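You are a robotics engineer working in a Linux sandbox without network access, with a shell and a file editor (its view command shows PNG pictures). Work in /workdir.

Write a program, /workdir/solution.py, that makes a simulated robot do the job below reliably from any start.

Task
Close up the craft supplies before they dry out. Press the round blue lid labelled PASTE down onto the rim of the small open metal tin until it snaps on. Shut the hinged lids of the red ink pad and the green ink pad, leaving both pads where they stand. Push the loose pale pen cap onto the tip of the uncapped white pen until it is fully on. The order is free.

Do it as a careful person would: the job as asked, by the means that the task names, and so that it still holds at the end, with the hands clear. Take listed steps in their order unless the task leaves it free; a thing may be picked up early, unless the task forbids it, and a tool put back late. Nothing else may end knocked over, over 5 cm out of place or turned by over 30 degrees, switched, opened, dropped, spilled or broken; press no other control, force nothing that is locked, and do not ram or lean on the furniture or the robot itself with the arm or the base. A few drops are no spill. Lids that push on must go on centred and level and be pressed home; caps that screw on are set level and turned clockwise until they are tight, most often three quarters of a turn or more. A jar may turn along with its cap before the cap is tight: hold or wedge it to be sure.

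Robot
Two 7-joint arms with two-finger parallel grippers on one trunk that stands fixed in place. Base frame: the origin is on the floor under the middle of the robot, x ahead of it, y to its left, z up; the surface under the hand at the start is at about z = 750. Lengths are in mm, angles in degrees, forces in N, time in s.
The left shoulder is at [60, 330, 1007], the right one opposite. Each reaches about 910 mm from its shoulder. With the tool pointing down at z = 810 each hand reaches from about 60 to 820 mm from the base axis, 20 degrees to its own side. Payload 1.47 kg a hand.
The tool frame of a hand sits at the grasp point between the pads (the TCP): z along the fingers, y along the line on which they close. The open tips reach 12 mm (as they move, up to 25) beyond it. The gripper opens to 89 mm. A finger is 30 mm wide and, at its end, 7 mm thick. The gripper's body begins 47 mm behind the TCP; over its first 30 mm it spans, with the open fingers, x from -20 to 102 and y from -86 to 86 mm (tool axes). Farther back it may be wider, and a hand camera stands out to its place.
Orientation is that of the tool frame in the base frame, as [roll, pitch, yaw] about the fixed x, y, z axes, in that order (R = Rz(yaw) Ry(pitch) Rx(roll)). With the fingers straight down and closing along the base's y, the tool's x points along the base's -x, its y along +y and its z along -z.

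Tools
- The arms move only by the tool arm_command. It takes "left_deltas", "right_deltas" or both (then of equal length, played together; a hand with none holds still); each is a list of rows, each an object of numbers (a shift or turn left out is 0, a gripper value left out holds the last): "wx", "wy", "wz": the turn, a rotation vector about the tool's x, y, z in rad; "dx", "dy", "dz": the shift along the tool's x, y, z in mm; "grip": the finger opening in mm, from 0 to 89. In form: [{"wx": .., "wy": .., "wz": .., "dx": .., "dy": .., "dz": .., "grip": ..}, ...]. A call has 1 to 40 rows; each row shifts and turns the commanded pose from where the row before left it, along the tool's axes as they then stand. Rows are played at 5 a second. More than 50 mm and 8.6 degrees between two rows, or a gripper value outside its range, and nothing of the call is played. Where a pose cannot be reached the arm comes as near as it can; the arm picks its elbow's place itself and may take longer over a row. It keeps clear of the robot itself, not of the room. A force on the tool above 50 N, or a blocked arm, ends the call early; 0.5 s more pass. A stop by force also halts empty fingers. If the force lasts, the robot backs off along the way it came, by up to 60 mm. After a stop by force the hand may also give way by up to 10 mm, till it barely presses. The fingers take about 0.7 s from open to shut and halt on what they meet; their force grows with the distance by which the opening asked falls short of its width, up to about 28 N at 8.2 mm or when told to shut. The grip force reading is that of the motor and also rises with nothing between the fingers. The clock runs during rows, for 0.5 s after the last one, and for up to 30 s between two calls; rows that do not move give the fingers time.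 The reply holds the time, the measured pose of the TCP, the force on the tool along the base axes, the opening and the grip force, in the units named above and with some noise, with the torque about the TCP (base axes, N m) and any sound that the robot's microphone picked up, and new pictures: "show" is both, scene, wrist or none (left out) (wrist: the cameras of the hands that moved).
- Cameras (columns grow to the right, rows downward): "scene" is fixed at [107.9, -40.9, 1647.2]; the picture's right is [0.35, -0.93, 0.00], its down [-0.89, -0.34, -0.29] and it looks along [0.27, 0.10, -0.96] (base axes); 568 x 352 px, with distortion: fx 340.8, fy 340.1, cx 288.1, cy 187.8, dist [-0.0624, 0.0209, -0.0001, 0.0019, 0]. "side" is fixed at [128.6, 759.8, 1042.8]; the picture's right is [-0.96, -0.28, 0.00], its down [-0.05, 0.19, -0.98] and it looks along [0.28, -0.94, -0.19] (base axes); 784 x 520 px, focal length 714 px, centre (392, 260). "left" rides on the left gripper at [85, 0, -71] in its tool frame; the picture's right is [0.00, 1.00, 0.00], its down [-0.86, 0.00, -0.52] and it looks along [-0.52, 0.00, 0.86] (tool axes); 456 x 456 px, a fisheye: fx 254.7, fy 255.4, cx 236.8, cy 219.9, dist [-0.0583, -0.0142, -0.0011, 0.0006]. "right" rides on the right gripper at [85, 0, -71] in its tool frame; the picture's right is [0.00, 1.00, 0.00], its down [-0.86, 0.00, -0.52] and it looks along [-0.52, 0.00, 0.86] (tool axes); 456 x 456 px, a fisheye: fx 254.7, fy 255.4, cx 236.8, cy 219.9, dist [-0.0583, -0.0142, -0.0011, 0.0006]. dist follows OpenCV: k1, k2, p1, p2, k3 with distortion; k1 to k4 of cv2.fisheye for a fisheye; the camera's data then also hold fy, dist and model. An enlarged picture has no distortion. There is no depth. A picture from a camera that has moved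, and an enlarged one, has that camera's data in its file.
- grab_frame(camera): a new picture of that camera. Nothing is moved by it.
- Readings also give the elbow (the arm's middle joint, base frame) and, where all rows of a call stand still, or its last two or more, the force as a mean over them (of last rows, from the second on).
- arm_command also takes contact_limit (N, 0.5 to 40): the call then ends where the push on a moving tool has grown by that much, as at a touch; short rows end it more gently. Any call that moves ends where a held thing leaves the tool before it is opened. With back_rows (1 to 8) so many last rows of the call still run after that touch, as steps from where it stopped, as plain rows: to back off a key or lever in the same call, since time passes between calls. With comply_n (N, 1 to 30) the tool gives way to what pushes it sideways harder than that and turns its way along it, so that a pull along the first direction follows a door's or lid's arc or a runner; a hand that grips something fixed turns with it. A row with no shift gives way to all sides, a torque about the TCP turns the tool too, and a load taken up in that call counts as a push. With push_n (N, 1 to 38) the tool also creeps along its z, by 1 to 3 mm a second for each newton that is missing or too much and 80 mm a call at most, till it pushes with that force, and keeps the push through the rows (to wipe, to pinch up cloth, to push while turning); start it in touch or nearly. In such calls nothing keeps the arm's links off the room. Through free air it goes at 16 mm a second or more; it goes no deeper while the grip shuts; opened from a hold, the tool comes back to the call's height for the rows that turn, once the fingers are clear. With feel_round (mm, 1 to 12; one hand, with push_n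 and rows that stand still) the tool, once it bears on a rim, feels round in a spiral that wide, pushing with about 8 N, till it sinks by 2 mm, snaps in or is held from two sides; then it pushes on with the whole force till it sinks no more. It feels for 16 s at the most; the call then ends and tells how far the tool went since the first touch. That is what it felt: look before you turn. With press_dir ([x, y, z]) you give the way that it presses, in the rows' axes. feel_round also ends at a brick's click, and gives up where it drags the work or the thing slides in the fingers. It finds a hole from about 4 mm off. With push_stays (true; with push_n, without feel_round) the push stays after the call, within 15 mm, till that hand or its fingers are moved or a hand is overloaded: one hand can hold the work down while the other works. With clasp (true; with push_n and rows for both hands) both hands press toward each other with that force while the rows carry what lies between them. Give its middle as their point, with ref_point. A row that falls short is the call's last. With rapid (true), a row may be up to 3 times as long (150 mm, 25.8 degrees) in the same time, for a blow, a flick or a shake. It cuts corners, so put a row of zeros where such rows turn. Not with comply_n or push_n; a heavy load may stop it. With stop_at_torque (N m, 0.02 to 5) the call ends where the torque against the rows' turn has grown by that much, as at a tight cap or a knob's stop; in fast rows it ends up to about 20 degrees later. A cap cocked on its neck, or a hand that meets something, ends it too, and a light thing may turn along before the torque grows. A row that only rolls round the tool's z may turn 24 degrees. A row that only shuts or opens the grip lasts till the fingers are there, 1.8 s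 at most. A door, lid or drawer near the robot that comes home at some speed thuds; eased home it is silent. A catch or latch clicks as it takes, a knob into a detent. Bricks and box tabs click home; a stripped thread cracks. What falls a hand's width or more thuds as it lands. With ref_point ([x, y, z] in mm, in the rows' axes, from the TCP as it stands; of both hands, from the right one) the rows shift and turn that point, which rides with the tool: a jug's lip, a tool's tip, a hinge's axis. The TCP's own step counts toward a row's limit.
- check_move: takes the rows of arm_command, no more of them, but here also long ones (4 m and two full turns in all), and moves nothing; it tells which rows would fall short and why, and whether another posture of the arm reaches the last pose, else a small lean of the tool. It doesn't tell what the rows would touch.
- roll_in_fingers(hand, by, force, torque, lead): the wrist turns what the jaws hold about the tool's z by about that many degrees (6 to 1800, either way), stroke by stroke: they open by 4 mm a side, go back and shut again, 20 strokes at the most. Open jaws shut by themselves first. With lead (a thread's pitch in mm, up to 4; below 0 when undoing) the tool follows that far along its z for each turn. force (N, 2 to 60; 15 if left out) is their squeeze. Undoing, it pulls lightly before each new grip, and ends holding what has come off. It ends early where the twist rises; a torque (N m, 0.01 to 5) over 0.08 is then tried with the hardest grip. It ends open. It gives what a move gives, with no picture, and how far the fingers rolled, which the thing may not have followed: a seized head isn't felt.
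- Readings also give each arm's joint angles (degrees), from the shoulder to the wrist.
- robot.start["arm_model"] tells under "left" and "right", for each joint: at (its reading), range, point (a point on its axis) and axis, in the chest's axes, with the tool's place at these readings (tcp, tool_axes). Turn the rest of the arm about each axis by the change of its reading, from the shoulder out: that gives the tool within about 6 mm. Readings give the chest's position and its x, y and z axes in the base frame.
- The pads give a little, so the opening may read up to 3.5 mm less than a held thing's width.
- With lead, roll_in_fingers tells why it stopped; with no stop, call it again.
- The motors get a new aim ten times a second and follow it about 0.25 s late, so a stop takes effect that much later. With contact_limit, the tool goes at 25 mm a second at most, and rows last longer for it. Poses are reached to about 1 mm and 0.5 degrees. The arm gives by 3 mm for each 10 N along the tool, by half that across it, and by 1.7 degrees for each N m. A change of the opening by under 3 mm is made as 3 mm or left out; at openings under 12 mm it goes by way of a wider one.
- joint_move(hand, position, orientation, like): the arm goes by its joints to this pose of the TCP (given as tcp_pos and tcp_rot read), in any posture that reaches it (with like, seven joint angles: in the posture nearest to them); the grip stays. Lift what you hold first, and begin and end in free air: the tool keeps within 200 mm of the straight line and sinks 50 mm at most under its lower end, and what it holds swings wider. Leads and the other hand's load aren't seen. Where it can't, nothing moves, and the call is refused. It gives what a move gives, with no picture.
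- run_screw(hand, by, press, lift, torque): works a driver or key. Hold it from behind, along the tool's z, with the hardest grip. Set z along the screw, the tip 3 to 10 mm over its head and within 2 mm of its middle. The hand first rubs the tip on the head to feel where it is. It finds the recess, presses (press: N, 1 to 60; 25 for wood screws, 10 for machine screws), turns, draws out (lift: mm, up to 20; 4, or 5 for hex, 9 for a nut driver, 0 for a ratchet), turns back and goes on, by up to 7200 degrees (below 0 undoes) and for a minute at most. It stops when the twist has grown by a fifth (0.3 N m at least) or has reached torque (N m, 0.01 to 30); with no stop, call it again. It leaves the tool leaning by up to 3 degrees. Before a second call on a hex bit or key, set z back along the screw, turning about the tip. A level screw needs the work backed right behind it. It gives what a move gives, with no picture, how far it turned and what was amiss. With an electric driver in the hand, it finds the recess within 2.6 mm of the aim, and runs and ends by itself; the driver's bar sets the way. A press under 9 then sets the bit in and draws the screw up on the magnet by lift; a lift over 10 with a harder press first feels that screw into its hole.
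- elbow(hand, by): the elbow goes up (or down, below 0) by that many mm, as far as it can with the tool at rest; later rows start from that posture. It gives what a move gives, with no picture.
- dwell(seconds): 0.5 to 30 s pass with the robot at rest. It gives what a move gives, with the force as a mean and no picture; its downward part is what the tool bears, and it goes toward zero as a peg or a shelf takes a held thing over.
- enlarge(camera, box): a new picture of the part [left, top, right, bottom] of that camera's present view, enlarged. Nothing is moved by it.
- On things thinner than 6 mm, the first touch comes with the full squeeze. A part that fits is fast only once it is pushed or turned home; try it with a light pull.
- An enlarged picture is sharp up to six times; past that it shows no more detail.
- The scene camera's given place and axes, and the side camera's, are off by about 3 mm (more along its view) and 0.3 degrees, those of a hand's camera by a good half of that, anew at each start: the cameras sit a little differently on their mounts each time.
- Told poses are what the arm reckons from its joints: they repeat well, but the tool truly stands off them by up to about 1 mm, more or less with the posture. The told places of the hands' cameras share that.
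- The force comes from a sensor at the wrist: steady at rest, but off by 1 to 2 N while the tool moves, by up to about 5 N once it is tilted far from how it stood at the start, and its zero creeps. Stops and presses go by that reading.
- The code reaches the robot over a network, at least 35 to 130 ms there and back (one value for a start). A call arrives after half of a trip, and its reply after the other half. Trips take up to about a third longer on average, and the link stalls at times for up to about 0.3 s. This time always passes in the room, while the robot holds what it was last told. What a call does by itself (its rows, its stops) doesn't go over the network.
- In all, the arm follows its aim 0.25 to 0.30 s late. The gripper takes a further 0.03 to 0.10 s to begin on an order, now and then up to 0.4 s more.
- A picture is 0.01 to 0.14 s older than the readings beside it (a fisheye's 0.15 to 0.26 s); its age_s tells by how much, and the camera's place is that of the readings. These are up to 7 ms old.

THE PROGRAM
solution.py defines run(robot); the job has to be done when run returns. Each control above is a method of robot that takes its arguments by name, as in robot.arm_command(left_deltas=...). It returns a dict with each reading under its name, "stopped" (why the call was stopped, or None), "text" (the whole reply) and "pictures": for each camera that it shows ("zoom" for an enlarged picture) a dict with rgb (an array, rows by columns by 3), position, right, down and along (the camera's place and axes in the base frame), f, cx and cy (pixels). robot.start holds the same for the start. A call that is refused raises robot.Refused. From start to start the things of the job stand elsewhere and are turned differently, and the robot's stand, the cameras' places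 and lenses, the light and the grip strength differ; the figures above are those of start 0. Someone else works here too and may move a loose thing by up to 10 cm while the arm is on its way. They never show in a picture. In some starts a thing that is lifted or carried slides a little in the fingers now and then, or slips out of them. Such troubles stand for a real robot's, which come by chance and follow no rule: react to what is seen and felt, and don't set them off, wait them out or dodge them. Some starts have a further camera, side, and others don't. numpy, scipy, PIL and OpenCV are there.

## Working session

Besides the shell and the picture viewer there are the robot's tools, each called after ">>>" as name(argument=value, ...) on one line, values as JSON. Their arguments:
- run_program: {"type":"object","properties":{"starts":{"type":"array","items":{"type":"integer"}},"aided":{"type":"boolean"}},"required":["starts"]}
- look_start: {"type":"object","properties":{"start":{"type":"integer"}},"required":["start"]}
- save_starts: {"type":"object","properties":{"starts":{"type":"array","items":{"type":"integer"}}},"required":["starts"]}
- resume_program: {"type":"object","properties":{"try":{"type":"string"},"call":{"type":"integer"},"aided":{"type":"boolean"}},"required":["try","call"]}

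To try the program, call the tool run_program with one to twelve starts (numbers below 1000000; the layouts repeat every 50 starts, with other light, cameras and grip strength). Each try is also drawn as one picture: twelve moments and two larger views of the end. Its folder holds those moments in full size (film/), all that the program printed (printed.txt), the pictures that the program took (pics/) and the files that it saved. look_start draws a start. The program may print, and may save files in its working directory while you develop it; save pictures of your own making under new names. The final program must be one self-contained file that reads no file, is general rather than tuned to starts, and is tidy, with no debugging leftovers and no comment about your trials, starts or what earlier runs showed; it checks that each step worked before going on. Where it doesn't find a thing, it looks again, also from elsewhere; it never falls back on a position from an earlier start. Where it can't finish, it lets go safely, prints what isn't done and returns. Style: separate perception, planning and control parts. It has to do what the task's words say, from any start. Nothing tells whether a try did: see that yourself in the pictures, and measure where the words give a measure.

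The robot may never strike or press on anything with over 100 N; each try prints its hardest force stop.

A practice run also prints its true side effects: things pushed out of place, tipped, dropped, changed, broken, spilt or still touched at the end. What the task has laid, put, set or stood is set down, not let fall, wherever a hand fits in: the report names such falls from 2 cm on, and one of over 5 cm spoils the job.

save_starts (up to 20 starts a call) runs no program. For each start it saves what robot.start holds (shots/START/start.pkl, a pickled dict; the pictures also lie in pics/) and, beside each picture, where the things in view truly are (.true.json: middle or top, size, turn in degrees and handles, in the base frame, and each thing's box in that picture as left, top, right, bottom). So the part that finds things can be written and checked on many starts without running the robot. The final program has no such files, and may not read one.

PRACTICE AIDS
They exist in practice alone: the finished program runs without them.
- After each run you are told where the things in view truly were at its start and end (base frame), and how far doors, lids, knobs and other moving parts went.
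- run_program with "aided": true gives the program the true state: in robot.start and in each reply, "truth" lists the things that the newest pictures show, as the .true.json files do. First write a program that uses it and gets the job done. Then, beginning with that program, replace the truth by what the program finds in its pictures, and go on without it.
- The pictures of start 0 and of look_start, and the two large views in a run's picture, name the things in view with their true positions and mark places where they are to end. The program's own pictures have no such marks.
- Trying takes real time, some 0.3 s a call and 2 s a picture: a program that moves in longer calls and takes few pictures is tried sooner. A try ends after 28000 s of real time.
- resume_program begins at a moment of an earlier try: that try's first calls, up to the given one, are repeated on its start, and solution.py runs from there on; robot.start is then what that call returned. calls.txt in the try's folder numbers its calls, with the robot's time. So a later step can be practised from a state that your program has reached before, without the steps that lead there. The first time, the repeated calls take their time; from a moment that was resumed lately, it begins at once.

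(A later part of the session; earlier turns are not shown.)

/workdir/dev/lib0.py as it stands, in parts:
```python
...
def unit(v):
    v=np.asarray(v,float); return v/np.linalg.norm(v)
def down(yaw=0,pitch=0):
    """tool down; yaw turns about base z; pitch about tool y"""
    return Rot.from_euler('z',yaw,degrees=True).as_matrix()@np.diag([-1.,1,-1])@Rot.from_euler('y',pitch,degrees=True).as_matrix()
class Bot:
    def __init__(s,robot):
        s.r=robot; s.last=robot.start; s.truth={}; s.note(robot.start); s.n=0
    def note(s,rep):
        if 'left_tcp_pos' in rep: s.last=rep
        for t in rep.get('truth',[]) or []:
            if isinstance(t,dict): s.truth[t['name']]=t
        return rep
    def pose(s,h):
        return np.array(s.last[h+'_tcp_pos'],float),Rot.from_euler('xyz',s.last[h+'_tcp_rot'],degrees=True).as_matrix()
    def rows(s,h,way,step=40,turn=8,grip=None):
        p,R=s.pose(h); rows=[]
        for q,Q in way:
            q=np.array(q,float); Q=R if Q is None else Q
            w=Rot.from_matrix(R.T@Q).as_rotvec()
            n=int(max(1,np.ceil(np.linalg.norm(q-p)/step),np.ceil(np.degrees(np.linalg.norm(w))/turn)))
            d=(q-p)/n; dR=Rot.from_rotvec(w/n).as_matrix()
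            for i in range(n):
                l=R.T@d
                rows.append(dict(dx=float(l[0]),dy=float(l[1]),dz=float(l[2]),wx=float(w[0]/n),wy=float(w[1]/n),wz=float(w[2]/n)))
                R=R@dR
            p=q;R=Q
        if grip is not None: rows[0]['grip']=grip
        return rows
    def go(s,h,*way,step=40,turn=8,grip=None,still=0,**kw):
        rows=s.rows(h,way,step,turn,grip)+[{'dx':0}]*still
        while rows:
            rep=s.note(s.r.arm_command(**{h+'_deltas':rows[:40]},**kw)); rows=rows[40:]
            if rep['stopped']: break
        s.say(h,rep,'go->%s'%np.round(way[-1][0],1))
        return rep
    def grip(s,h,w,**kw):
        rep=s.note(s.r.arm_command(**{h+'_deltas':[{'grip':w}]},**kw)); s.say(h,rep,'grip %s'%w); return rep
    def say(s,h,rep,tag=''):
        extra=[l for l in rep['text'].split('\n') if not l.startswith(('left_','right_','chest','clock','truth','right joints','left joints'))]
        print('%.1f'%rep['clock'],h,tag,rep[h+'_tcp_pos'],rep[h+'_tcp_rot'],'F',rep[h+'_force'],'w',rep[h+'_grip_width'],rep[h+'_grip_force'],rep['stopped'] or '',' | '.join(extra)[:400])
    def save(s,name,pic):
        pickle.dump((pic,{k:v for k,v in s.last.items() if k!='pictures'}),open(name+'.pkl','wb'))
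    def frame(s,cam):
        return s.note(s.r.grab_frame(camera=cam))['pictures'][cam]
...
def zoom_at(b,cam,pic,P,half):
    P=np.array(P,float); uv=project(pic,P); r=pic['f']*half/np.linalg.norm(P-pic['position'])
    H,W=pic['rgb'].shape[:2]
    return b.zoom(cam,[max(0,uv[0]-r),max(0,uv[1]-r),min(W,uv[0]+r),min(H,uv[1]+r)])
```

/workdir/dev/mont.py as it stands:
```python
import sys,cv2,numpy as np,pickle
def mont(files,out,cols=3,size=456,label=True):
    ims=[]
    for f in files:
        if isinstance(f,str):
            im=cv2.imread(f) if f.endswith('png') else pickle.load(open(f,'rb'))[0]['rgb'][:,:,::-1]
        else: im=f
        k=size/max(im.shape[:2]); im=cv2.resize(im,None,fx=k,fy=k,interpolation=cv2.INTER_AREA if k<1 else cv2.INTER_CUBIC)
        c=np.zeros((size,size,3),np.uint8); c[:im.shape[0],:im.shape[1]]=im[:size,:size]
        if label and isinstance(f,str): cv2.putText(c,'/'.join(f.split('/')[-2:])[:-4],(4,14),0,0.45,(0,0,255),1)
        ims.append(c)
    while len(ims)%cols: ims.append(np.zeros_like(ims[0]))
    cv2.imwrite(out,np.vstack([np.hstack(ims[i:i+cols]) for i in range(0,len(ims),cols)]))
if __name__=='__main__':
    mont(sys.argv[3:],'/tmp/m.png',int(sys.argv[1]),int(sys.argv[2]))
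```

```bash
cd /workdir; sed -i "s/rep\['stopped'\] or '',' | '.join(extra)\[:400\]/' | '.join(extra)[:300]/" dev/lib0.py; cut -c1-250 runs/004_start0/printed.txt | sed -e "s/'moves'.*'now'/now/" -e "s/the force on the tool changed.*/CONTACT/" | head -68; cd runs/004_start0; python3 ../../dev/mont.py 4 400 closed.pkl pad85.pkl pad70.pkl pad50.pkl pad30.pkl padend.pkl lidheld.pkl lidheld_s.pkl
```

```text
1.6 left go->[ 420  300 1000] [419.9, 300.2, 999.9] [-179.9, 0.0, -180.0] F [-0.2, -0.1, 0.2] w 88.9 0.0  
3.9 right go->[ 320 -330  790] [319.3, -330.5, 789.9] [180.0, -0.1, -180.0] F [0.4, -0.2, 0.1] w 88.9 0.0  
4.7 right grip 89 [320.0, -330.0, 789.7] [180.0, -0.1, -180.0] F [0.2, -0.3, -0.1] w 88.9 0.1  
7.6 right go->[ 320 -330  755] [320.4, -330.1, 762.0] [180.0, -0.1, -180.0] F [0.3, 0.0, 0.3] w 88.9 0.1 stopped in row 12 (right hand): CONTACT
8.7 right dwell [320.3, -330.1, 762.0] [180.0, 0.0, -180.0] F [0.4, 0.1, 0.4] w 88.9 0.1  
9.5 right go->[ 320 -330  785] [319.4, -329.9, 785.0] [180.0, 0.0, -180.0] F [0.7, 0.2, -0.1] w 88.9 0.1  
10.5 right grip 70 [319.5, -329.8, 785.0] [180.0, 0.0, -180.0] F [0.7, 0.0, -0.1] w 69.9 0.1  
12.6 right go->[ 320 -330  755] [320.0, -329.6, 768.4] [180.0, 0.0, -180.0] F [0.6, -0.2, 0.7] w 69.9 0.6 stopped in row 8 (right hand): CONTACT
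13.7 right dwell [319.9, -329.7, 768.4] [180.0, 0.0, -180.0] F [0.6, -0.2, 0.7] w 69.9 0.1  
14.5 right go->[ 320 -330  785] [319.6, -330.6, 784.9] [180.0, 0.0, -180.0] F [0.3, 0.0, -0.4] w 69.9 0.0  
15.5 right grip 40 [319.7, -330.6, 784.8] [180.0, 0.0, -180.0] F [0.3, 0.0, -0.4] w 39.9 0.0  
17.2 right go->[ 320 -330  755] [319.8, -329.5, 774.1] [180.0, 0.0, -180.0] F [0.3, 0.0, 0.7] w 39.9 0.0 stopped in row 6 (right hand): CONTACT
18.3 right dwell [319.8, -329.5, 774.1] [180.0, 0.0, -180.0] F [0.5, 0.2, 0.1] w 39.9 0.1  
19.0 right go->[ 320 -330  785] [319.9, -330.5, 785.1] [180.0, 0.1, 180.0] F [0.0, -0.3, -0.3] w 39.9 0.0  
20.2 right grip 20 [319.9, -330.5, 785.1] [180.0, 0.0, 180.0] F [0.0, -0.3, -0.4] w 20.1 0.1  
21.9 right go->[ 320 -330  755] [320.1, -330.4, 775.0] [180.0, 0.0, 180.0] F [0.6, 0.2, 0.3] w 20.1 0.0 stopped in row 5 (right hand): CONTACT
23.0 right dwell [320.1, -330.5, 775.0] [180.0, 0.0, 180.0] F [0.3, 0.0, 0.0] w 20.1 0.0  
23.8 right go->[ 320 -330  785] [319.8, -330.1, 785.2] [179.9, 0.1, 180.0] F [0.2, 0.0, -0.2] w 20.1 0.0  
24.9 right grip 0 [319.9, -330.1, 785.3] [179.9, 0.1, 180.0] F [0.1, -0.1, -0.5] w 0.0 22.7  
26.7 right go->[ 320 -330  755] [320.2, -330.3, 774.2] [179.9, 0.0, 180.0] F [0.9, 0.3, 0.5] w 0.0 23.1 stopped in row 6 (right hand): CONTACT
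27.8 right dwell [320.1, -330.4, 774.2] [179.9, 0.1, 180.0] F [0.6, 0.1, 0.2] w 0.0 22.5  
28.6 right go->[ 320 -330  785] [319.6, -329.4, 785.2] [179.9, 0.1, 180.0] F [0.6, -0.1, -0.2] w 0.0 23.0  
29.8 right go->[ 320 -330  880] [319.9, -329.6, 879.3] [-179.9, 0.1, 180.0] F [0.8, 0.0, -0.1] w 0.0 22.7  
30.8 right grip 30 [320.0, -329.7, 880.2] [-179.9, 0.0, 180.0] F [0.5, 0.3, -0.2] w 30.0 0.0  
33.0 right go->[ 465 -190  830] [466.2, -190.2, 828.9] [-179.7, -0.1, 180.0] F [0.5, 0.0, -0.3] w 30.0 0.1  
34.6 right go->[ 441.8 -190.   831.8] [441.2, -189.9, 832.0] [179.7, -0.2, -180.0] F [0.7, -0.2, 0.0] w 30.0 0.0  
   T lid of the green ink pad {'name': 'lid of the green ink pad', 'centre': [425.0, -190.0, 790.0], now: 88.9, 'shut_open': [0.0, 125.0]}
{'name': 'green ink pad', 'centre': [389.0, -190.0, 756.0], 'size': [85.0, 60.0, 13.0], 'yaw': -90.0, 'tilt': 0, 'foot_top_z': [750.0, 763.0]}
36.0 right go->[ 428.9 -190.   831.9] [428.8, -189.8, 831.9] [-179.8, 0.0, 179.9] F [0.3, -0.1, -0.4] w 30.0 0.0  
   T lid of the green ink pad {'name': 'lid of the green ink pad', 'centre': [416.0, -190.0, 790.0], now: 75.8, 'shut_open': [0.0, 125.0]}
{'name': 'green ink pad', 'centre': [388.0, -190.0, 756.0], 'size': [85.0, 60.0, 13.0], 'yaw': -90.0, 'tilt': 0, 'foot_top_z': [750.0, 763.0]}
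37.8 right go->[ 412.6 -190.   826.8] [411.7, -190.0, 826.4] [-179.9, 0.4, -180.0] F [0.6, 0.2, -0.2] w 30.0 0.1  
   T lid of the green ink pad {'name': 'lid of the green ink pad', 'centre': [405.0, -190.0, 787.0], now: 54.8, 'shut_open': [0.0, 125.0]}
{'name': 'green ink pad', 'centre': [388.0, -190.0, 756.0], 'size': [85.0, 60.0, 13.0], 'yaw': -90.0, 'tilt': 0, 'foot_top_z': [750.0, 763.0]}
39.5 right go->[ 398.9 -190.   816.5] [399.6, -191.0, 817.1] [179.7, -0.2, 179.8] F [0.7, 0.3, -0.1] w 30.0 0.1  
   T lid of the green ink pad {'name': 'lid of the green ink pad', 'centre': [396.0, -190.0, 781.0], now: 35.5, 'shut_open': [0.0, 125.0]}
{'name': 'green ink pad', 'centre': [387.0, -190.0, 756.0], 'size': [85.0, 60.0, 13.0], 'yaw': -90.0, 'tilt': 0, 'foot_top_z': [750.0, 763.0]}
40.9 right go->[ 391.5 -190.   806. ] [391.4, -189.7, 805.4] [-179.7, 0.0, -179.6] F [0.5, -0.1, -0.2] w 30.0 0.1  
   T lid of the green ink pad {'name': 'lid of the green ink pad', 'centre': [391.0, -190.0, 774.0], now: 17.9, 'shut_open': [0.0, 125.0]}
{'name': 'green ink pad', 'centre': [387.0, -190.0, 756.0], 'size': [85.0, 60.0, 13.0], 'yaw': -90.0, 'tilt': 0, 'foot_top_z': [750.0, 763.0]}
42.0 right go->[ 385 -190  815] [384.7, -189.7, 814.8] [179.8, -0.2, 179.9] F [0.2, 0.1, 0.0] w 30.0 0.0  
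   T lid of the green ink pad {'name': 'lid of the green ink pad', 'centre': [391.0, -190.0, 774.0], now: 17.9, 'shut_open': [0.0, 125.0]}
45.2 right go->[ 385 -190  780] [384.9, -189.8, 794.7] [-179.9, 0.4, 179.9] F [0.7, -0.1, 0.8] w 30.0 0.0 stopped in row 13 (right hand): CONTACT
47.4 right push 5 [385.4, -189.4, 793.3] [180.0, 0.2, 179.8] F [-0.6, -0.3, 4.8] w 30.0 0.1  
   T lid of the green ink pad {'name': 'lid of the green ink pad', 'centre': [388.0, -190.0, 766.0], now: 2.5, 'shut_open': [0.0, 125.0]}
49.7 right push 10 [386.5, -188.9, 790.8] [-180.0, 0.4, 179.8] F [-0.5, -0.9, 9.3] w 30.0 0.8  heard: click
   T lid of the green ink pad {'name': 'lid of the green ink pad', 'centre': [390.0, -189.0, 765.0], now: -0.0, 'shut_open': [0.0, 125.0]}
52.5 right push 20 [390.2, -188.0, 790.8] [179.7, 0.3, 180.0] F [-0.7, -1.4, 17.8] w 27.0 1.5  
   T lid of the green ink pad {'name': 'lid of the green ink pad', 'centre': [393.0, -187.0, 764.0], now: -0.0, 'shut_open': [0.0, 125.0]}
54.7 right push 30 [391.7, -187.1, 790.8] [179.7, 0.3, 179.9] F [-2.9, -1.9, 28.7] w 28.1 3.7  
   T lid of the green ink pad {'name': 'lid of the green ink pad', 'centre': [395.0, -186.0, 764.0], now: -0.0, 'shut_open': [0.0, 125.0]}
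57.0 right push 38 [393.0, -186.8, 790.3] [179.5, 0.4, 179.9] F [-3.3, -2.0, 37.7] w 28.9 5.8  
   T lid of the green ink pad {'name': 'lid of the green ink pad', 'centre': [396.0, -186.0, 764.0], now: -0.0, 'shut_open': [0.0, 125.0]}
58.1 right go->[ 385 -190  860] [376.9, -192.2, 846.8] [-179.8, 0.0, -179.9] F [0.5, 0.4, 0.4] w 30.4 0.1 stopped in row 2 (right hand): the held thing left the tool; the commanded pose is now the measured one stopped in row 2 (right hand): the held 
   T lid of the green ink pad {'name': 'lid of the green ink pad', 'centre': [394.0, -187.0, 765.0], now: -0.0, 'shut_open': [0.0, 125.0]}
59.5 right grip 89 [376.9, -192.1, 846.7] [-179.7, -0.1, -179.9] F [0.4, 0.3, 0.4] w 88.9 0.1  
61.7 right go->[420 -20 770] [421.0, -19.7, 770.6] [179.9, 0.0, 180.0] F [0.5, 0.0, -0.2] w 88.9 0.0  
63.2 right grip 0 [420.2, -19.9, 770.6] [179.9, 0.1, 180.0] F [0.3, -0.2, -0.4] w 69.2 28.0  
64.2 right go->[420 -20 830] [419.2, -19.6, 830.3] [179.9, 0.0, 180.0] F [0.4, 0.1, 0.0] w 69.2 27.6  
66.0 right go->[602 -17 800] [530.6, -18.3, 829.4] [-179.8, -0.1, 180.0] F [0.0, -0.3, 0.2] w 0.0 21.4 stopped in row 4 (right hand): the held thing left the tool; the commanded pose is now the measured one stopped in row 4 (right hand): the held thi
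72.8 right go->[602 -17 775] [577.3, -18.5, 796.7] [-179.8, 0.0, 180.0] F [0.5, -0.6, 1.9] w 0.0 20.9 stopped in row 31 (right hand): CONTACT
75.0 right push 5 [576.8, -18.4, 796.7] [-179.9, 0.2, -180.0] F [0.6, -0.5, 4.8] w 0.0 21.9  
   T paste tin lid {'name': 'paste tin lid', 'centre': [453.0, 0.0, 754.0], 'size': [69.0, 68.0, 9.0], 'yaw': -91.0, 'tilt': 0, 'foot_top_z': [750.0, 759.0]}
77.2 right push 10 [576.8, -18.4, 796.7] [-179.9, 0.2, -180.0] F [-2.3, -1.8, 10.1] w 0.0 22.5  
   T paste tin lid {'name': 'paste tin lid', 'centre': [453.0, 0.0, 754.0], 'size': [69.0, 68.0, 9.0], 'yaw': -91.0, 'tilt': 0, 'foot_top_z': [750.0, 759.0]}
79.5 right push 20 [578.8, -17.5, 796.4] [179.9, 0.5, -180.0] F [-4.3, -2.8, 20.0] w 0.0 22.1  
   T paste tin lid {'name': 'paste tin lid', 'centre': [453.0, 0.0, 754.0], 'size': [69.0, 68.0, 9.0], 'yaw': -91.0, 'tilt': 0, 'foot_top_z': [750.0, 759.0]}
81.8 right push 30 [583.7, -18.1, 796.5] [179.7, 1.1, 179.9] F [-0.2, -3.3, 28.2] w 0.0 21.4  
```

View /tmp/m.png

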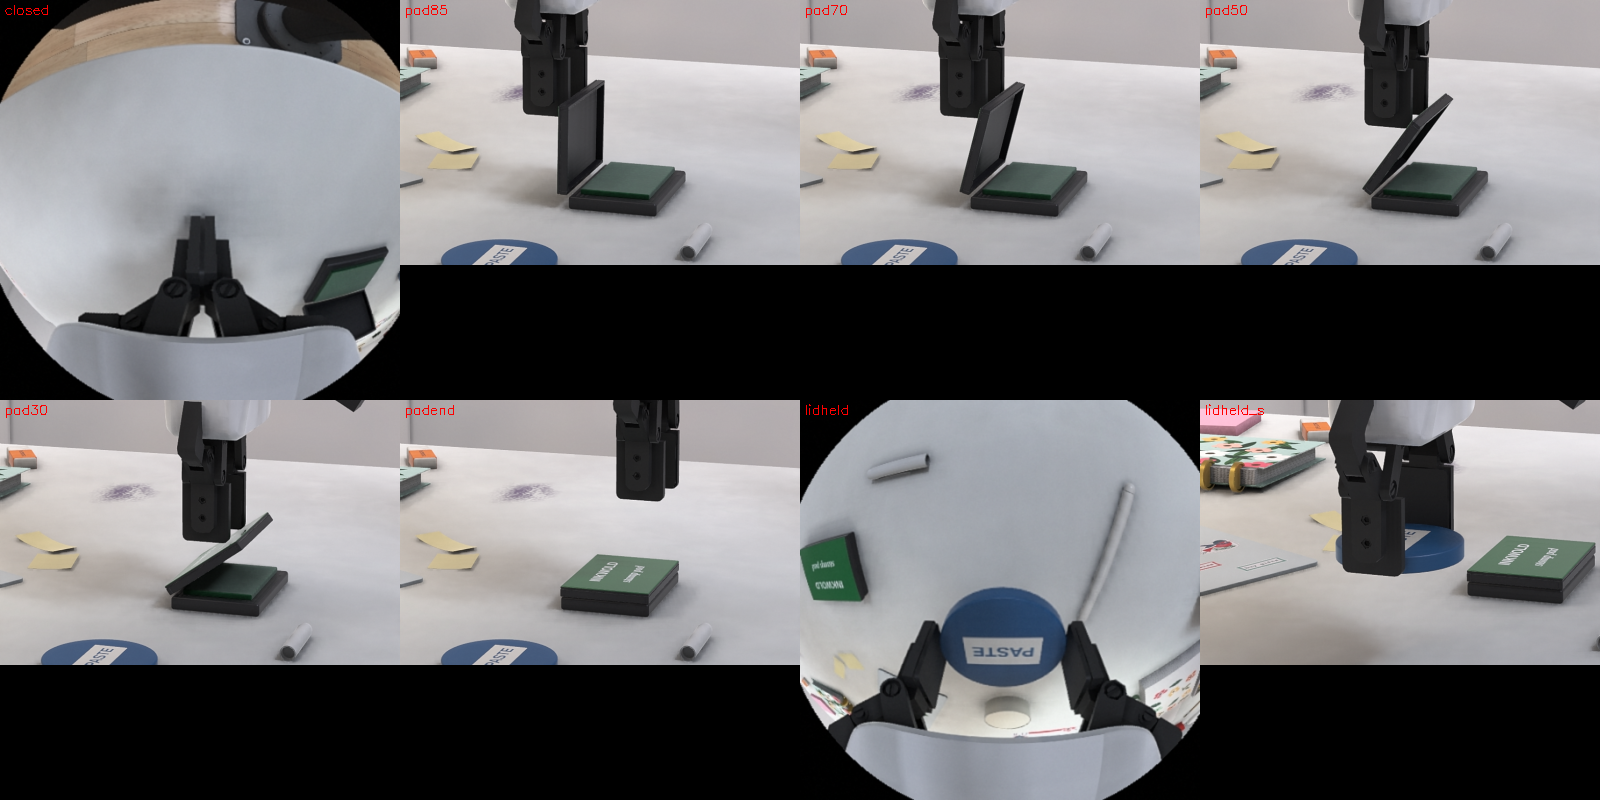

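```bash
cd /workdir; python3 - <<'EOF'
s=open('dev/lib0.py').read()
s=s.replace("s.note(robot.start); s.n=0","s.note(robot.start); s.n=0; s.cmd={h:s.pose(h) for h in ('left','right')}")
s=s.replace("p,R=s.pose(h); rows=[]","p,R=s.cmd[h]; rows=[]")
s=s.replace("        if grip is not None: rows[0]['grip']=grip","        s.cmd[h]=(p,R)\n        if grip is not None: rows[0]['grip']=grip")
s=s.replace("            if rep['stopped']: break","            if rep['stopped']:\n                s.cmd[h]=s.pose(h); break")
s=s.replace("    def grip(s","""    def push(s,h,f,n=8,**kw):
        r=s.note(s.r.arm_command(**{h+'_deltas':[{'dz':0}]*n},push_n=f,**kw)); s.say(h,r,'push %d'%f); return r
    def back(s,h,d):
        r=s.note(s.r.arm_command(**{h+'_deltas':[{'dz':-d/3}]*3+[{'dz':0}]})); s.say(h,r,'back'); s.cmd[h]=s.pose(h)
    def T(s,*ns):
        s.frame('scene')
        for n in ns:
            t=s.truth.get(n); print('   T',n,t and (t['centre'],t.get('yaw'),t.get('tilt'),t.get('now'),t.get('size')))
    def grip(s""")
s=s.replace("' | '.join(extra)[:300]","' | '.join(extra).replace('the force on the tool changed by as much as was asked; the commanded pose now lies on the row\\'s line, as far along as the tool got','CONTACT')[:300]")
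s+='''
def tip(w): return 25-52.3+np.sqrt(52.3**2-(w/2-10)**2)
'''
open('dev/lib0.py','w').write(s)
EOF
cat > dev/e3.py <<'EOF'
def run(robot):
    b=Bot(robot)
    def side(tag,P,r):
        p=b.frame('side'); b.save(tag,zoom_at(b,'side',p,P,r))
    b.go('left',([420,300,1000],down(0)))
    h='right'
    b.go(h,([420,-20,860],down(0)),([420,-20,770],down(0)))
    b.grip(h,0)
    b.go(h,([420,-20,802],down(0)),step=10)
    b.go(h,([602,-17,802],down(0)),step=15,still=1)
    p=b.frame(h); b.save('lidover',p); side('lidover_s',[602,-17,775],55)
    b.T('paste tin lid')
    b.go(h,([602,-17,775],down(0)),step=2,contact_limit=2)
    side('lidtouch_s',[602,-17,775],55)
    for f in [5,10,20,30,38]:
        b.push(h,f)
        b.T('paste tin lid')
    b.grip(h,89)
    b.back(h,60)
    b.T('paste tin lid','paste tin')
    side('lidend',[602,-17,775],55)
    # cap
    b.go(h,([500,-100,880],down(0)),([450,-100,880],down(-135)),([321,-95,880],down(-270)),grip=35)
    b.go(h,([321,-103,777],down(-270)),still=1)
    b.grip(h,0)
    b.save('capheld',b.frame(h))
    b.T('white pen cap')
    b.go(h,([321,-103,810],down(-270)),step=10)
    d=np.array([np.cos(np.radians(-12)),np.sin(np.radians(-12)),0]); pen=np.array([396,58,777.])
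    capat=pen+d*(67+5+33)
    b.go(h,(capat+[0,0,33],down(-192)),step=15)
    b.go(h,(capat,down(-192)),step=10,still=1)
    b.T('white pen cap','white pen')
    b.go('left',(pen-d*40+[0,0,100],down(-12)),grip=35)
    b.go('left',(pen-d*40,down(-12)),still=1)
    b.grip('left',0)
    print(b.last['text'])
    b.save('L',b.frame('left')); b.save('R',b.frame('right')); side('both',[450,50,800],130)
    b.go(h,(capat-d*60,down(-192)),step=3,contact_limit=4)
    b.T('white pen cap','white pen'); side('touch',[430,50,770],80)
    for i in range(8):
        r=b.go(h,(b.cmd[h][0]-d*3,None),step=1,still=3); b.say('left',r)
        b.T('white pen cap','white pen')
        if 'click' in r['text'] or r['stopped']: break
    side('pushed',[430,50,770],80)
    b.note(robot.arm_command(left_deltas=[{'grip':30}],right_deltas=[{'grip':30}]))
    b.back(h,80); b.back('left',80)
    b.T('white pen cap','white pen'); side('done',[430,50,770],80)
EOF
cat dev/lib0.py dev/e3.py > solution.py
```

```text
(no output)
```

>>> run_program(starts=[0], aided=true)

```text
start 0: the program ran to its end; ended at 74 s after 71 calls; force stops 0; side effects: none; picture: runs/005_start0/film.png
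truly, at the start (base frame, mm): paste tin middle [602.0, -17.0, 761.0], turned -147.0 degrees; lid of the red ink pad middle [429.0, 250.0, 789.0], turned to 95.0 degrees (shut 0.0, open 125.0); lid of the green ink pad middle [428.0, -190.0, 789.0], turned to 95.0 degrees (shut 0.0, open 125.0); white pen middle [396.0, 58.0, 754.0], turned -102.0 degrees; green ink pad middle [390.0, -190.0, 756.0], turned -90.0 degrees; scrap of backing paper middle [535.0, -235.0, 751.0], its own corners [[515.0, -219.0, 752.0], [523.0, -258.0, 752.0], [555.0, -251.0, 751.0], [546.0, -212.0, 751.0]], 100% lying open; buy gifts sticker middle [567.0, -163.0, 753.0], its own corners [[566.0, -150.0, 753.0], [555.0, -179.0, 753.0], [568.0, -175.0, 753.0], [580.0, -146.0, 753.0]], 100% lying open; scrap of backing paper middle [560.0, -280.0, 751.0], its own corners [[544.0, -255.0, 752.0], [531.0, -273.0, 752.0], [576.0, -305.0, 753.0], [589.0, -287.0, 753.0]], 100% lying open; robin sticker middle [615.0, -191.0, 753.0], its own corners [[603.0, -181.0, 753.0], [604.0, -208.0, 753.0], [624.0, -205.0, 753.0], [625.0, -177.0, 753.0]], 100% lying open; bake cookies sticker middle [604.0, -139.0, 753.0], its own corners [[604.0, -124.0, 753.0], [590.0, -159.0, 753.0], [604.0, -153.0, 753.0], [618.0, -118.0, 753.0]], 100% lying open; sticker palette board middle [624.0, -171.0, 751.0], turned -117.0 degrees; holly sticker middle [636.0, -150.0, 753.0], its own corners [[627.0, -143.0, 753.0], [631.0, -166.0, 753.0], [640.0, -165.0, 753.0], [646.0, -137.0, 753.0]], 100% lying open; white pen cap middle [321.0, -95.0, 755.0], turned -180.0 degrees; paste tin lid middle [420.0, -20.0, 754.0], turned -90.0 degrees; fir tree sticker middle [653.0, -211.0, 753.0], its own corners [[640.0, -197.0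, 753.0], [639.0, -216.0, 753.0], [666.0, -223.0, 753.0], [666.0, -206.0, 753.0]], 100% lying open; red ink pad middle [390.0, 250.0, 756.0], turned -90.0 degrees
truly, at the end (base frame, mm): paste tin middle [605.0, -16.0, 761.0], turned -147.0 degrees; lid of the red ink pad middle [429.0, 250.0, 789.0], turned to 95.0 degrees (shut 0.0, open 125.0); lid of the green ink pad middle [428.0, -190.0, 789.0], turned to 95.0 degrees (shut 0.0, open 125.0); white pen middle [387.0, 59.0, 754.0], turned -102.0 degrees; white pen cap middle [466.0, 44.0, 755.0], turned -103.0 degrees; paste tin lid middle [605.0, -15.0, 772.0], turned -90.0 degrees; red ink pad middle [390.0, 250.0, 756.0], turned -90.0 degrees; pink flower sticker middle [599.0, 225.0, 771.0], its own corners [[591.0, 238.0, 771.0], [587.0, 218.0, 770.0], [607.0, 213.0, 771.0], [610.0, 233.0, 771.0]], 100% lying open; bake cookies sticker middle [604.0, -139.0, 753.0], its own corners [[604.0, -124.0, 753.0], [590.0, -159.0, 753.0], [604.0, -153.0, 753.0], [618.0, -118.0, 753.0]], 100% lying open; buy gifts sticker middle [567.0, -163.0, 753.0], its own corners [[566.0, -150.0, 753.0], [555.0, -179.0, 753.0], [568.0, -175.0, 753.0], [580.0, -146.0, 753.0]], 100% lying open; leaf sticker middle [580.0, 251.0, 771.0], its own corners [[573.0, 264.0, 771.0], [573.0, 247.0, 770.0], [587.0, 237.0, 771.0], [586.0, 254.0, 771.0]], 100% lying open; green elastic of the sticker book middle [641.0, 202.0, 755.0], its own corners [[615.0, 192.0, 751.0], [619.0, 180.0, 751.0], [634.0, 188.0, 752.0], [678.0, 233.0, 759.0]], 61% lying open; green ink pad middle [390.0, -190.0, 756.0], turned -90.0 degrees; holly sticker middle [636.0, -150.0, 753.0], its own corners [[627.0, -143.0, 753.0], [631.0, -166.0, 753.0], [640.0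, -165.0, 753.0], [646.0, -137.0, 753.0]], 100% lying open; leaf sticker middle [638.0, 240.0, 772.0], its own corners [[632.0, 249.0, 772.0], [631.0, 226.0, 771.0], [643.0, 232.0, 772.0], [644.0, 253.0, 772.0]], 100% lying open; amber flower sticker middle [608.0, 267.0, 771.0], its own corners [[598.0, 279.0, 771.0], [596.0, 258.0, 771.0], [622.0, 261.0, 772.0], [619.0, 276.0, 772.0]], 100% lying open
truly, parts that move: lid of the red ink pad turns from 0 (shut) to 125 (open) degrees: 95 at the start, 95 to 95 on the way, 95 at the end; lid of the green ink pad turns from 0 (shut) to 125 (open) degrees: 95 at the start, 95 to 95 on the way, 95 at the end; sprung leg of the tweezers turns from 0 (shut) to 4 (open) degrees: -0 at the start, -0 to -0 on the way, -0 at the end
  T white pen ([396.0, 58.0, 754.0], -102.0, 90, None, [9.0, 9.0, 134.0])
59.2 right go->[486.7  38.3 778.1] [489.0, 37.6, 778.1] [179.9, 0.1, -11.9] F [1.4, -0.7, 3.1] w 9.5 29.0 
59.2 left  [374.1, 130.1, 811.2] [-180.0, -0.2, 171.4] F [-0.3, -0.1, 0.0] w 0.0 22.9 
   T white pen cap ([480.0, 41.0, 755.0], -102.0, 90, None, [10.0, 12.0, 50.0])
   T white pen ([396.0, 58.0, 754.0], -102.0, 90, None, [9.0, 9.0, 134.0])
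61.2 right go->[483.8  38.9 778.1] [485.8, 38.2, 778.1] [179.9, 0.1, -11.9] F [1.7, -0.4, 3.0] w 9.5 27.7 
61.2 left  [374.1, 130.1, 811.2] [-180.0, -0.2, 171.4] F [-0.3, 0.1, 0.0] w 0.0 22.4 
   T white pen cap ([477.0, 41.0, 755.0], -102.0, 90, None, [10.0, 12.0, 50.0])
   T white pen ([396.0, 58.0, 754.0], -102.0, 90, None, [9.0, 9.0, 134.0])
63.3 right go->[480.8  39.5 778.1] [483.1, 38.4, 778.0] [179.9, 0.2, -11.9] F [1.6, -1.1, 3.3] w 9.5 27.4 
63.3 left  [374.1, 130.1, 811.2] [-180.0, -0.2, 171.4] F [-0.1, -0.1, -0.1] w 0.0 22.9 
   T white pen cap ([474.0, 42.0, 755.0], -102.0, 90, None, [10.0, 12.0, 50.0])
   T white pen ([395.0, 58.0, 754.0], -102.0, 90, None, [9.0, 9.0, 134.0])
65.4 right go->[477.9  40.1 778.1] [480.7, 39.0, 777.9] [179.9, 0.1, -11.9] F [2.6, -0.9, 2.8] w 9.5 27.8 
65.4 left  [374.1, 130.1, 811.2] [-180.0, -0.2, 171.4] F [-0.1, 0.0, -0.2] w 0.0 22.6 
   T white pen cap ([471.0, 42.0, 755.0], -102.0, 90, None, [10.0, 12.0, 50.0])
   T white pen ([393.0, 58.0, 754.0], -102.0, 90, None, [9.0, 9.0, 134.0])
67.5 right go->[475.   40.8 778.1] [477.8, 39.9, 778.1] [180.0, 0.1, -11.9] F [2.4, -0.3, 2.8] w 9.5 28.5 
67.5 left  [374.1, 130.1, 811.2] [-180.0, -0.2, 171.4] F [-0.1, 0.1, 0.0] w 0.0 22.8 
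   T white pen cap ([468.0, 43.0, 755.0], -102.0, 90, None, [10.0, 12.0, 50.0])
   T white pen ([390.0, 59.0, 754.0], -102.0, 90, None, [9.0, 9.0, 134.0])
69.5 right go->[472.   41.4 778.1] [475.1, 40.0, 778.1] [180.0, 0.1, -11.9] F [2.4, -0.5, 2.4] w 9.5 28.0 
69.5 left  [374.1, 130.1, 811.2] [-180.0, -0.2, 171.4] F [-0.1, 0.2, 0.0] w 0.0 22.7 
   T white pen cap ([466.0, 43.0, 755.0], -102.0, 90, None, [10.0, 12.0, 50.0])
   T white pen ([387.0, 59.0, 754.0], -102.0, 90, None, [9.0, 9.0, 134.0])
72.3 right back [474.5, 39.6, 857.7] [180.0, 0.1, -11.9] F [0.4, -0.5, -0.1] w 30.0 0.1 
73.7 left back [373.5, 130.2, 891.3] [-180.0, -0.1, 171.4] F [0.0, 0.0, -0.3] w 30.0 0.0 
   T white pen cap ([466.0, 44.0, 755.0], -103.0, 90, None, [10.0, 12.0, 50.0])
   T white pen ([387.0, 59.0, 754.0], -102.0, 90, None, [9.0, 9.0, 134.0])
```

```bash
cd /workdir; cut -c1-330 runs/005_start0/printed.txt | head -62 | grep -v "^left_\(force\|wrist\|grip\|tcp\)\|^right_\(force\|wrist\|grip\|tcp\)\|^chest"; cd runs/005_start0; python3 ../../dev/mont.py 4 420 lidover.pkl lidover_s.pkl lidend.pkl capheld.pkl L.pkl R.pkl both.pkl done.pkl
```

```text
1.6 left go->[ 420  300 1000] [420.3, 300.5, 1000.0] [-179.9, 0.0, -180.0] F [-0.1, -0.2, 0.0] w 88.9 0.0 
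4.0 right go->[420 -20 770] [420.4, -20.0, 769.7] [-179.9, -0.1, 179.9] F [0.4, 0.1, 0.3] w 88.9 0.1 
5.7 right grip 0 [420.4, -20.1, 770.3] [180.0, 0.0, -180.0] F [-0.2, -0.5, 3.3] w 69.2 27.5 
7.1 right go->[420 -20 802] [420.0, -20.2, 802.0] [180.0, 0.0, -180.0] F [0.5, 0.0, 0.0] w 69.2 27.8 
10.4 right go->[602 -17 802] [601.7, -17.5, 801.8] [-179.9, 0.0, -180.0] F [0.0, -0.1, 0.0] w 69.2 28.1 
   T paste tin lid ([602.0, -17.0, 786.0], -90.0, 0, None, [69.0, 68.0, 9.0])
13.3 right go->[602 -17 775] [602.5, -17.6, 787.8] [-179.9, 0.0, -180.0] F [0.5, -0.4, 0.3] w 69.2 27.9 stopped in row 10 (right hand): CONTACT
15.7 right push 5 [603.0, -17.1, 787.6] [180.0, 0.1, -180.0] F [-0.7, -0.7, 5.7] w 69.2 28.2 
   T paste tin lid ([603.0, -17.0, 772.0], -90.0, 0, None, [69.0, 68.0, 9.0])
17.9 right push 10 [603.7, -16.7, 787.5] [180.0, 0.2, -180.0] F [-2.4, -1.6, 9.0] w 69.2 27.8 
   T paste tin lid ([604.0, -16.0, 772.0], -90.0, 0, None, [69.0, 68.0, 9.0])
20.2 right push 20 [605.1, -16.3, 782.4] [179.8, 0.5, -180.0] F [-2.8, -2.5, 16.9] w 69.2 27.3 
   T paste tin lid ([604.0, -16.0, 772.0], -90.0, 0, None, [69.0, 68.0, 9.0])
22.5 right push 30 [606.9, -16.6, 769.4] [180.0, 0.5, 179.9] F [-7.2, -5.0, 30.5] w 68.8 27.0 
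   T paste tin lid ([604.0, -16.0, 772.0], -90.0, 0, None, [69.0, 68.0, 9.0])
24.7 right push 38 [606.9, -16.5, 769.4] [180.0, 0.4, 179.9] F [-10.7, -6.4, 37.2] w 68.8 27.4 
   T paste tin lid ([604.0, -16.0, 772.0], -90.0, 0, None, [69.0, 68.0, 9.0])
27.0 right grip 89 [607.4, -15.9, 769.7] [-179.9, 0.4, 179.9] F [0.5, -0.4, -0.2] w 88.9 0.1 
28.3 right back [602.1, -17.4, 804.1] [-179.9, 0.2, 179.8] F [0.3, 0.3, -0.3] w 88.9 0.1 
   T paste tin lid ([605.0, -15.0, 772.0], -90.0, 0, None, [69.0, 68.0, 9.0])
   T paste tin ([605.0, -16.0, 761.0], -147.0, 0, None, [60.0, 60.0, 22.0])
36.8 right go->[321 -95 880] [321.5, -96.7, 880.6] [179.7, 0.3, -90.0] F [0.1, -0.2, 0.1] w 34.6 0.1 
38.2 right go->[ 321 -103  777] [321.1, -105.3, 777.3] [179.6, 0.2, -89.8] F [0.1, -0.1, -0.1] w 34.6 0.0 
39.4 right grip 0 [321.9, -104.6, 777.9] [179.6, 0.2, -89.8] F [-0.5, -0.1, 2.2] w 9.5 28.2 
   T white pen cap ([323.0, -95.0, 755.0], -180.0, 90, None, [10.0, 12.0, 50.0])
40.9 right go->[ 321 -103  810] [321.2, -104.7, 810.3] [179.6, 0.3, -89.8] F [0.4, -0.2, -0.5] w 9.5 27.6 
44.7 right go->[498.7  36.2 810. ] [499.4, 35.3, 809.9] [179.9, 0.2, -11.8] F [0.4, -0.1, -0.7] w 9.5 27.6 
46.3 right go->[498.7  36.2 777. ] [499.3, 35.4, 778.2] [180.0, 0.1, -11.9] F [1.8, -0.2, 2.1] w 9.5 27.2 
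   T white pen cap ([490.0, 38.0, 755.0], -101.0, 90, None, [10.0, 12.0, 50.0])
   T white pen ([396.0, 58.0, 754.0], -102.0, 90, None, [9.0, 9.0, 134.0])
48.2 left go->[356.9  66.3 877. ] [374.0, 129.4, 910.5] [179.9, -0.2, 171.3] F [-0.1, 0.0, -0.1] w 35.0 0.0 left hand out of reach, approached as far as the arm can: row 6 (row 6: the arm would meet the other arm; short by 35.0 mm and 2.0 degrees)
49.6 left go->[356.9  66.3 777. ] [374.1, 130.4, 809.7] [-180.0, -0.2, 171.4] F [-0.1, 0.0, 0.0] w 35.0 0.0 
50.8 left grip 0 [374.1, 130.1, 811.2] [-180.0, -0.1, 171.4] F [-0.1, 0.0, -0.3] w 0.0 22.4 
clock: 50.8
left_mean force: [-0.12, -0.03, -0.01]
left_joint angles: [44.0, -1.7, -11.7, 148.3, -0.5, 33.5, -155.8]
left_elbow: [98.1, 308.0, 1300.9]
right_mean force: [0.95, -0.53, 3.31]
right_joint angles: [91.7, 61.6, -68.1, 99.0, 62.9, 66.7, 15.9]
right_elbow: [100.7, -62.1, 1128.9]
left joints allow a turn about the tool's z of: [20.0, -330.0]
52.8 right go->[440.   48.6 777. ] [495.5, 36.4, 778.1] [179.9, 0.3, -11.8] F [-2.0, 0.4, 2.7] w 9.5 28.0 stopped in row 3 (right hand): CONTACT
   T white pen cap ([486.0, 39.0, 755.0], -103.0, 90, None, [10.0, 12.0, 50.0])
   T white pen ([396.0, 58.0, 754.0], -102.0, 90, None, [9.0, 9.0, 134.0])
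55.0 right go->[492.6  37.  778.1] [494.1, 36.9, 777.9] [179.9, 0.1, -11.9] F [1.1, -1.1, 2.7] w 9.5 28.0 
55.0 left  [374.0, 130.1, 811.2] [-180.0, -0.2, 171.4] F [-0.2, 0.0, -0.2] w 0.0 22.7 
   T white pen cap ([485.0, 40.0, 755.0], -102.0, 90, None, [10.0, 12.0, 50.0])
   T white pen ([396.0, 58.0, 754.0], -102.0, 90, None, [9.0, 9.0, 134.0])
```

View /tmp/m.png

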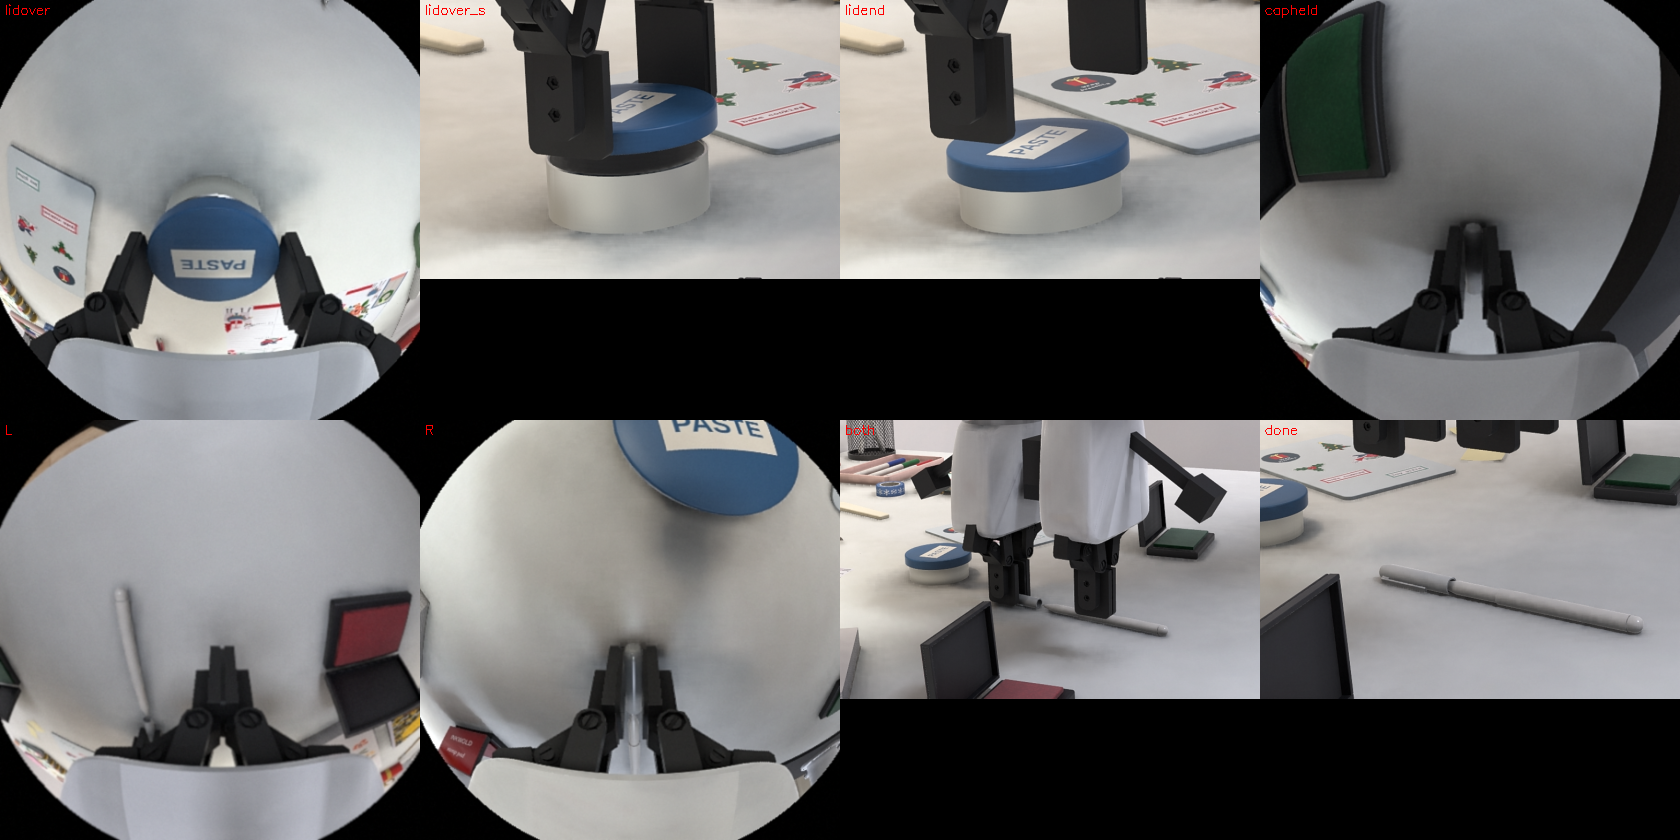

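```bash
cd /workdir; cat >> dev/lib0.py <<'EOF'
class Kin:
    def __init__(s,start,h):
        m=start['arm_model'][h]; C=np.array(start['chest axes']).T; o=np.array(start['chest position'])
        s.at=np.array(m['at']); s.rng=np.array(m['range'])
        s.pt=np.array(m['point'])@C.T+o; s.ax=np.array([unit(a) for a in np.array(m['axis'])@C.T])
        s.tcp=C@m['tcp']+o; s.R=C@np.array(m['tool_axes']).T
    def fk(s,q):
        R=np.eye(3); t=np.zeros(3); pts=[];axs=[]
        for p,a,d in zip(s.pt,s.ax,np.radians(q-s.at)):
            pts.append(R@p+t); axs.append(R@a)
            E=Rot.from_rotvec(a*d).as_matrix(); t=t+R@(p-E@p); R=R@E
        return R@s.tcp+t,R@s.R,np.array(pts),np.array(axs)
    def ik(s,p,R,j3=-30):
        best=None
        for j7 in (-120,0,120):
            q=np.array([55,-15,j3,120,0,60,j7],float)
            for it in range(60):
                P,Q,pts,axs=s.fk(q)
                e=np.r_[(p-P)/300,Rot.from_matrix(R@Q.T).as_rotvec()]
                J=np.r_[np.cross(axs,P-pts).T/300,axs.T]; J[:,2]=0
                dq=np.degrees(J.T@np.linalg.solve(J@J.T+1e-4*np.eye(6),e)); dq*=min(1,20/np.abs(dq).max()); q+=dq
                if np.abs(e).max()<1e-4: break
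            q[6]=(q[6]+180)%360-180
            if np.abs(e).max()<1e-3: return q
def jm(b,h,p,R,j3=-30):
    q=Kin(b.r.start,h).ik(np.array(p,float),R,j3)
    r=b.note(b.r.joint_move(hand=h,position=list(map(float,p)),orientation=Rot.from_matrix(R).as_euler('xyz',degrees=True).tolist(),like=q.tolist()))
    b.say(h,r,'jm'); print('    q',q.round(0),r[h+'_joint angles'],r[h+'_elbow']); b.cmd[h]=(np.array(p,float),R)
EOF
cat > dev/e4.py <<'EOF'
def run(robot):
    b=Bot(robot)
    def chk(h,p,R):
        c=b.cmd[h]; rows=b.rows(h,[(p,R)],step=10); b.cmd[h]=c
        print('   CHECK',len(rows),robot.check_move(**{h+'_deltas':rows})['text'][:400])
    for th in [-12,-30,-90]:
      for j3 in [0,-45]:
        d=np.array([np.cos(np.radians(th)),np.sin(np.radians(th)),0]); c=np.array([450,10,900.])
        print('theta',th,j3)
        try:
            jm(b,'left',[400,250,950],down(th),j3)
            jm(b,'right',c+d*60,down(th+180),j3)
            jm(b,'left',c-d*200+[0,0,0],down(th),j3)
        except robot.Refused as e: print('refused',e); continue
        chk('left',c-d*30,down(th))
    jm(b,'left',[400,250,950],down(0))
    jm(b,'right',[450,-100,900],down(0))
    r=b.note(robot.arm_command(right_deltas=[{'wz':np.radians(22)}]*12)); b.say('right',r); print(r['right_joint angles'],r['right_elbow'])
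    r=b.note(robot.arm_command(right_deltas=[{'wz':-np.radians(8)}]*33)); b.say('right',r); print(r['right_joint angles'],r['right_elbow'])
EOF
cat dev/lib0.py dev/e4.py > solution.py
```

```text
(no output)
```

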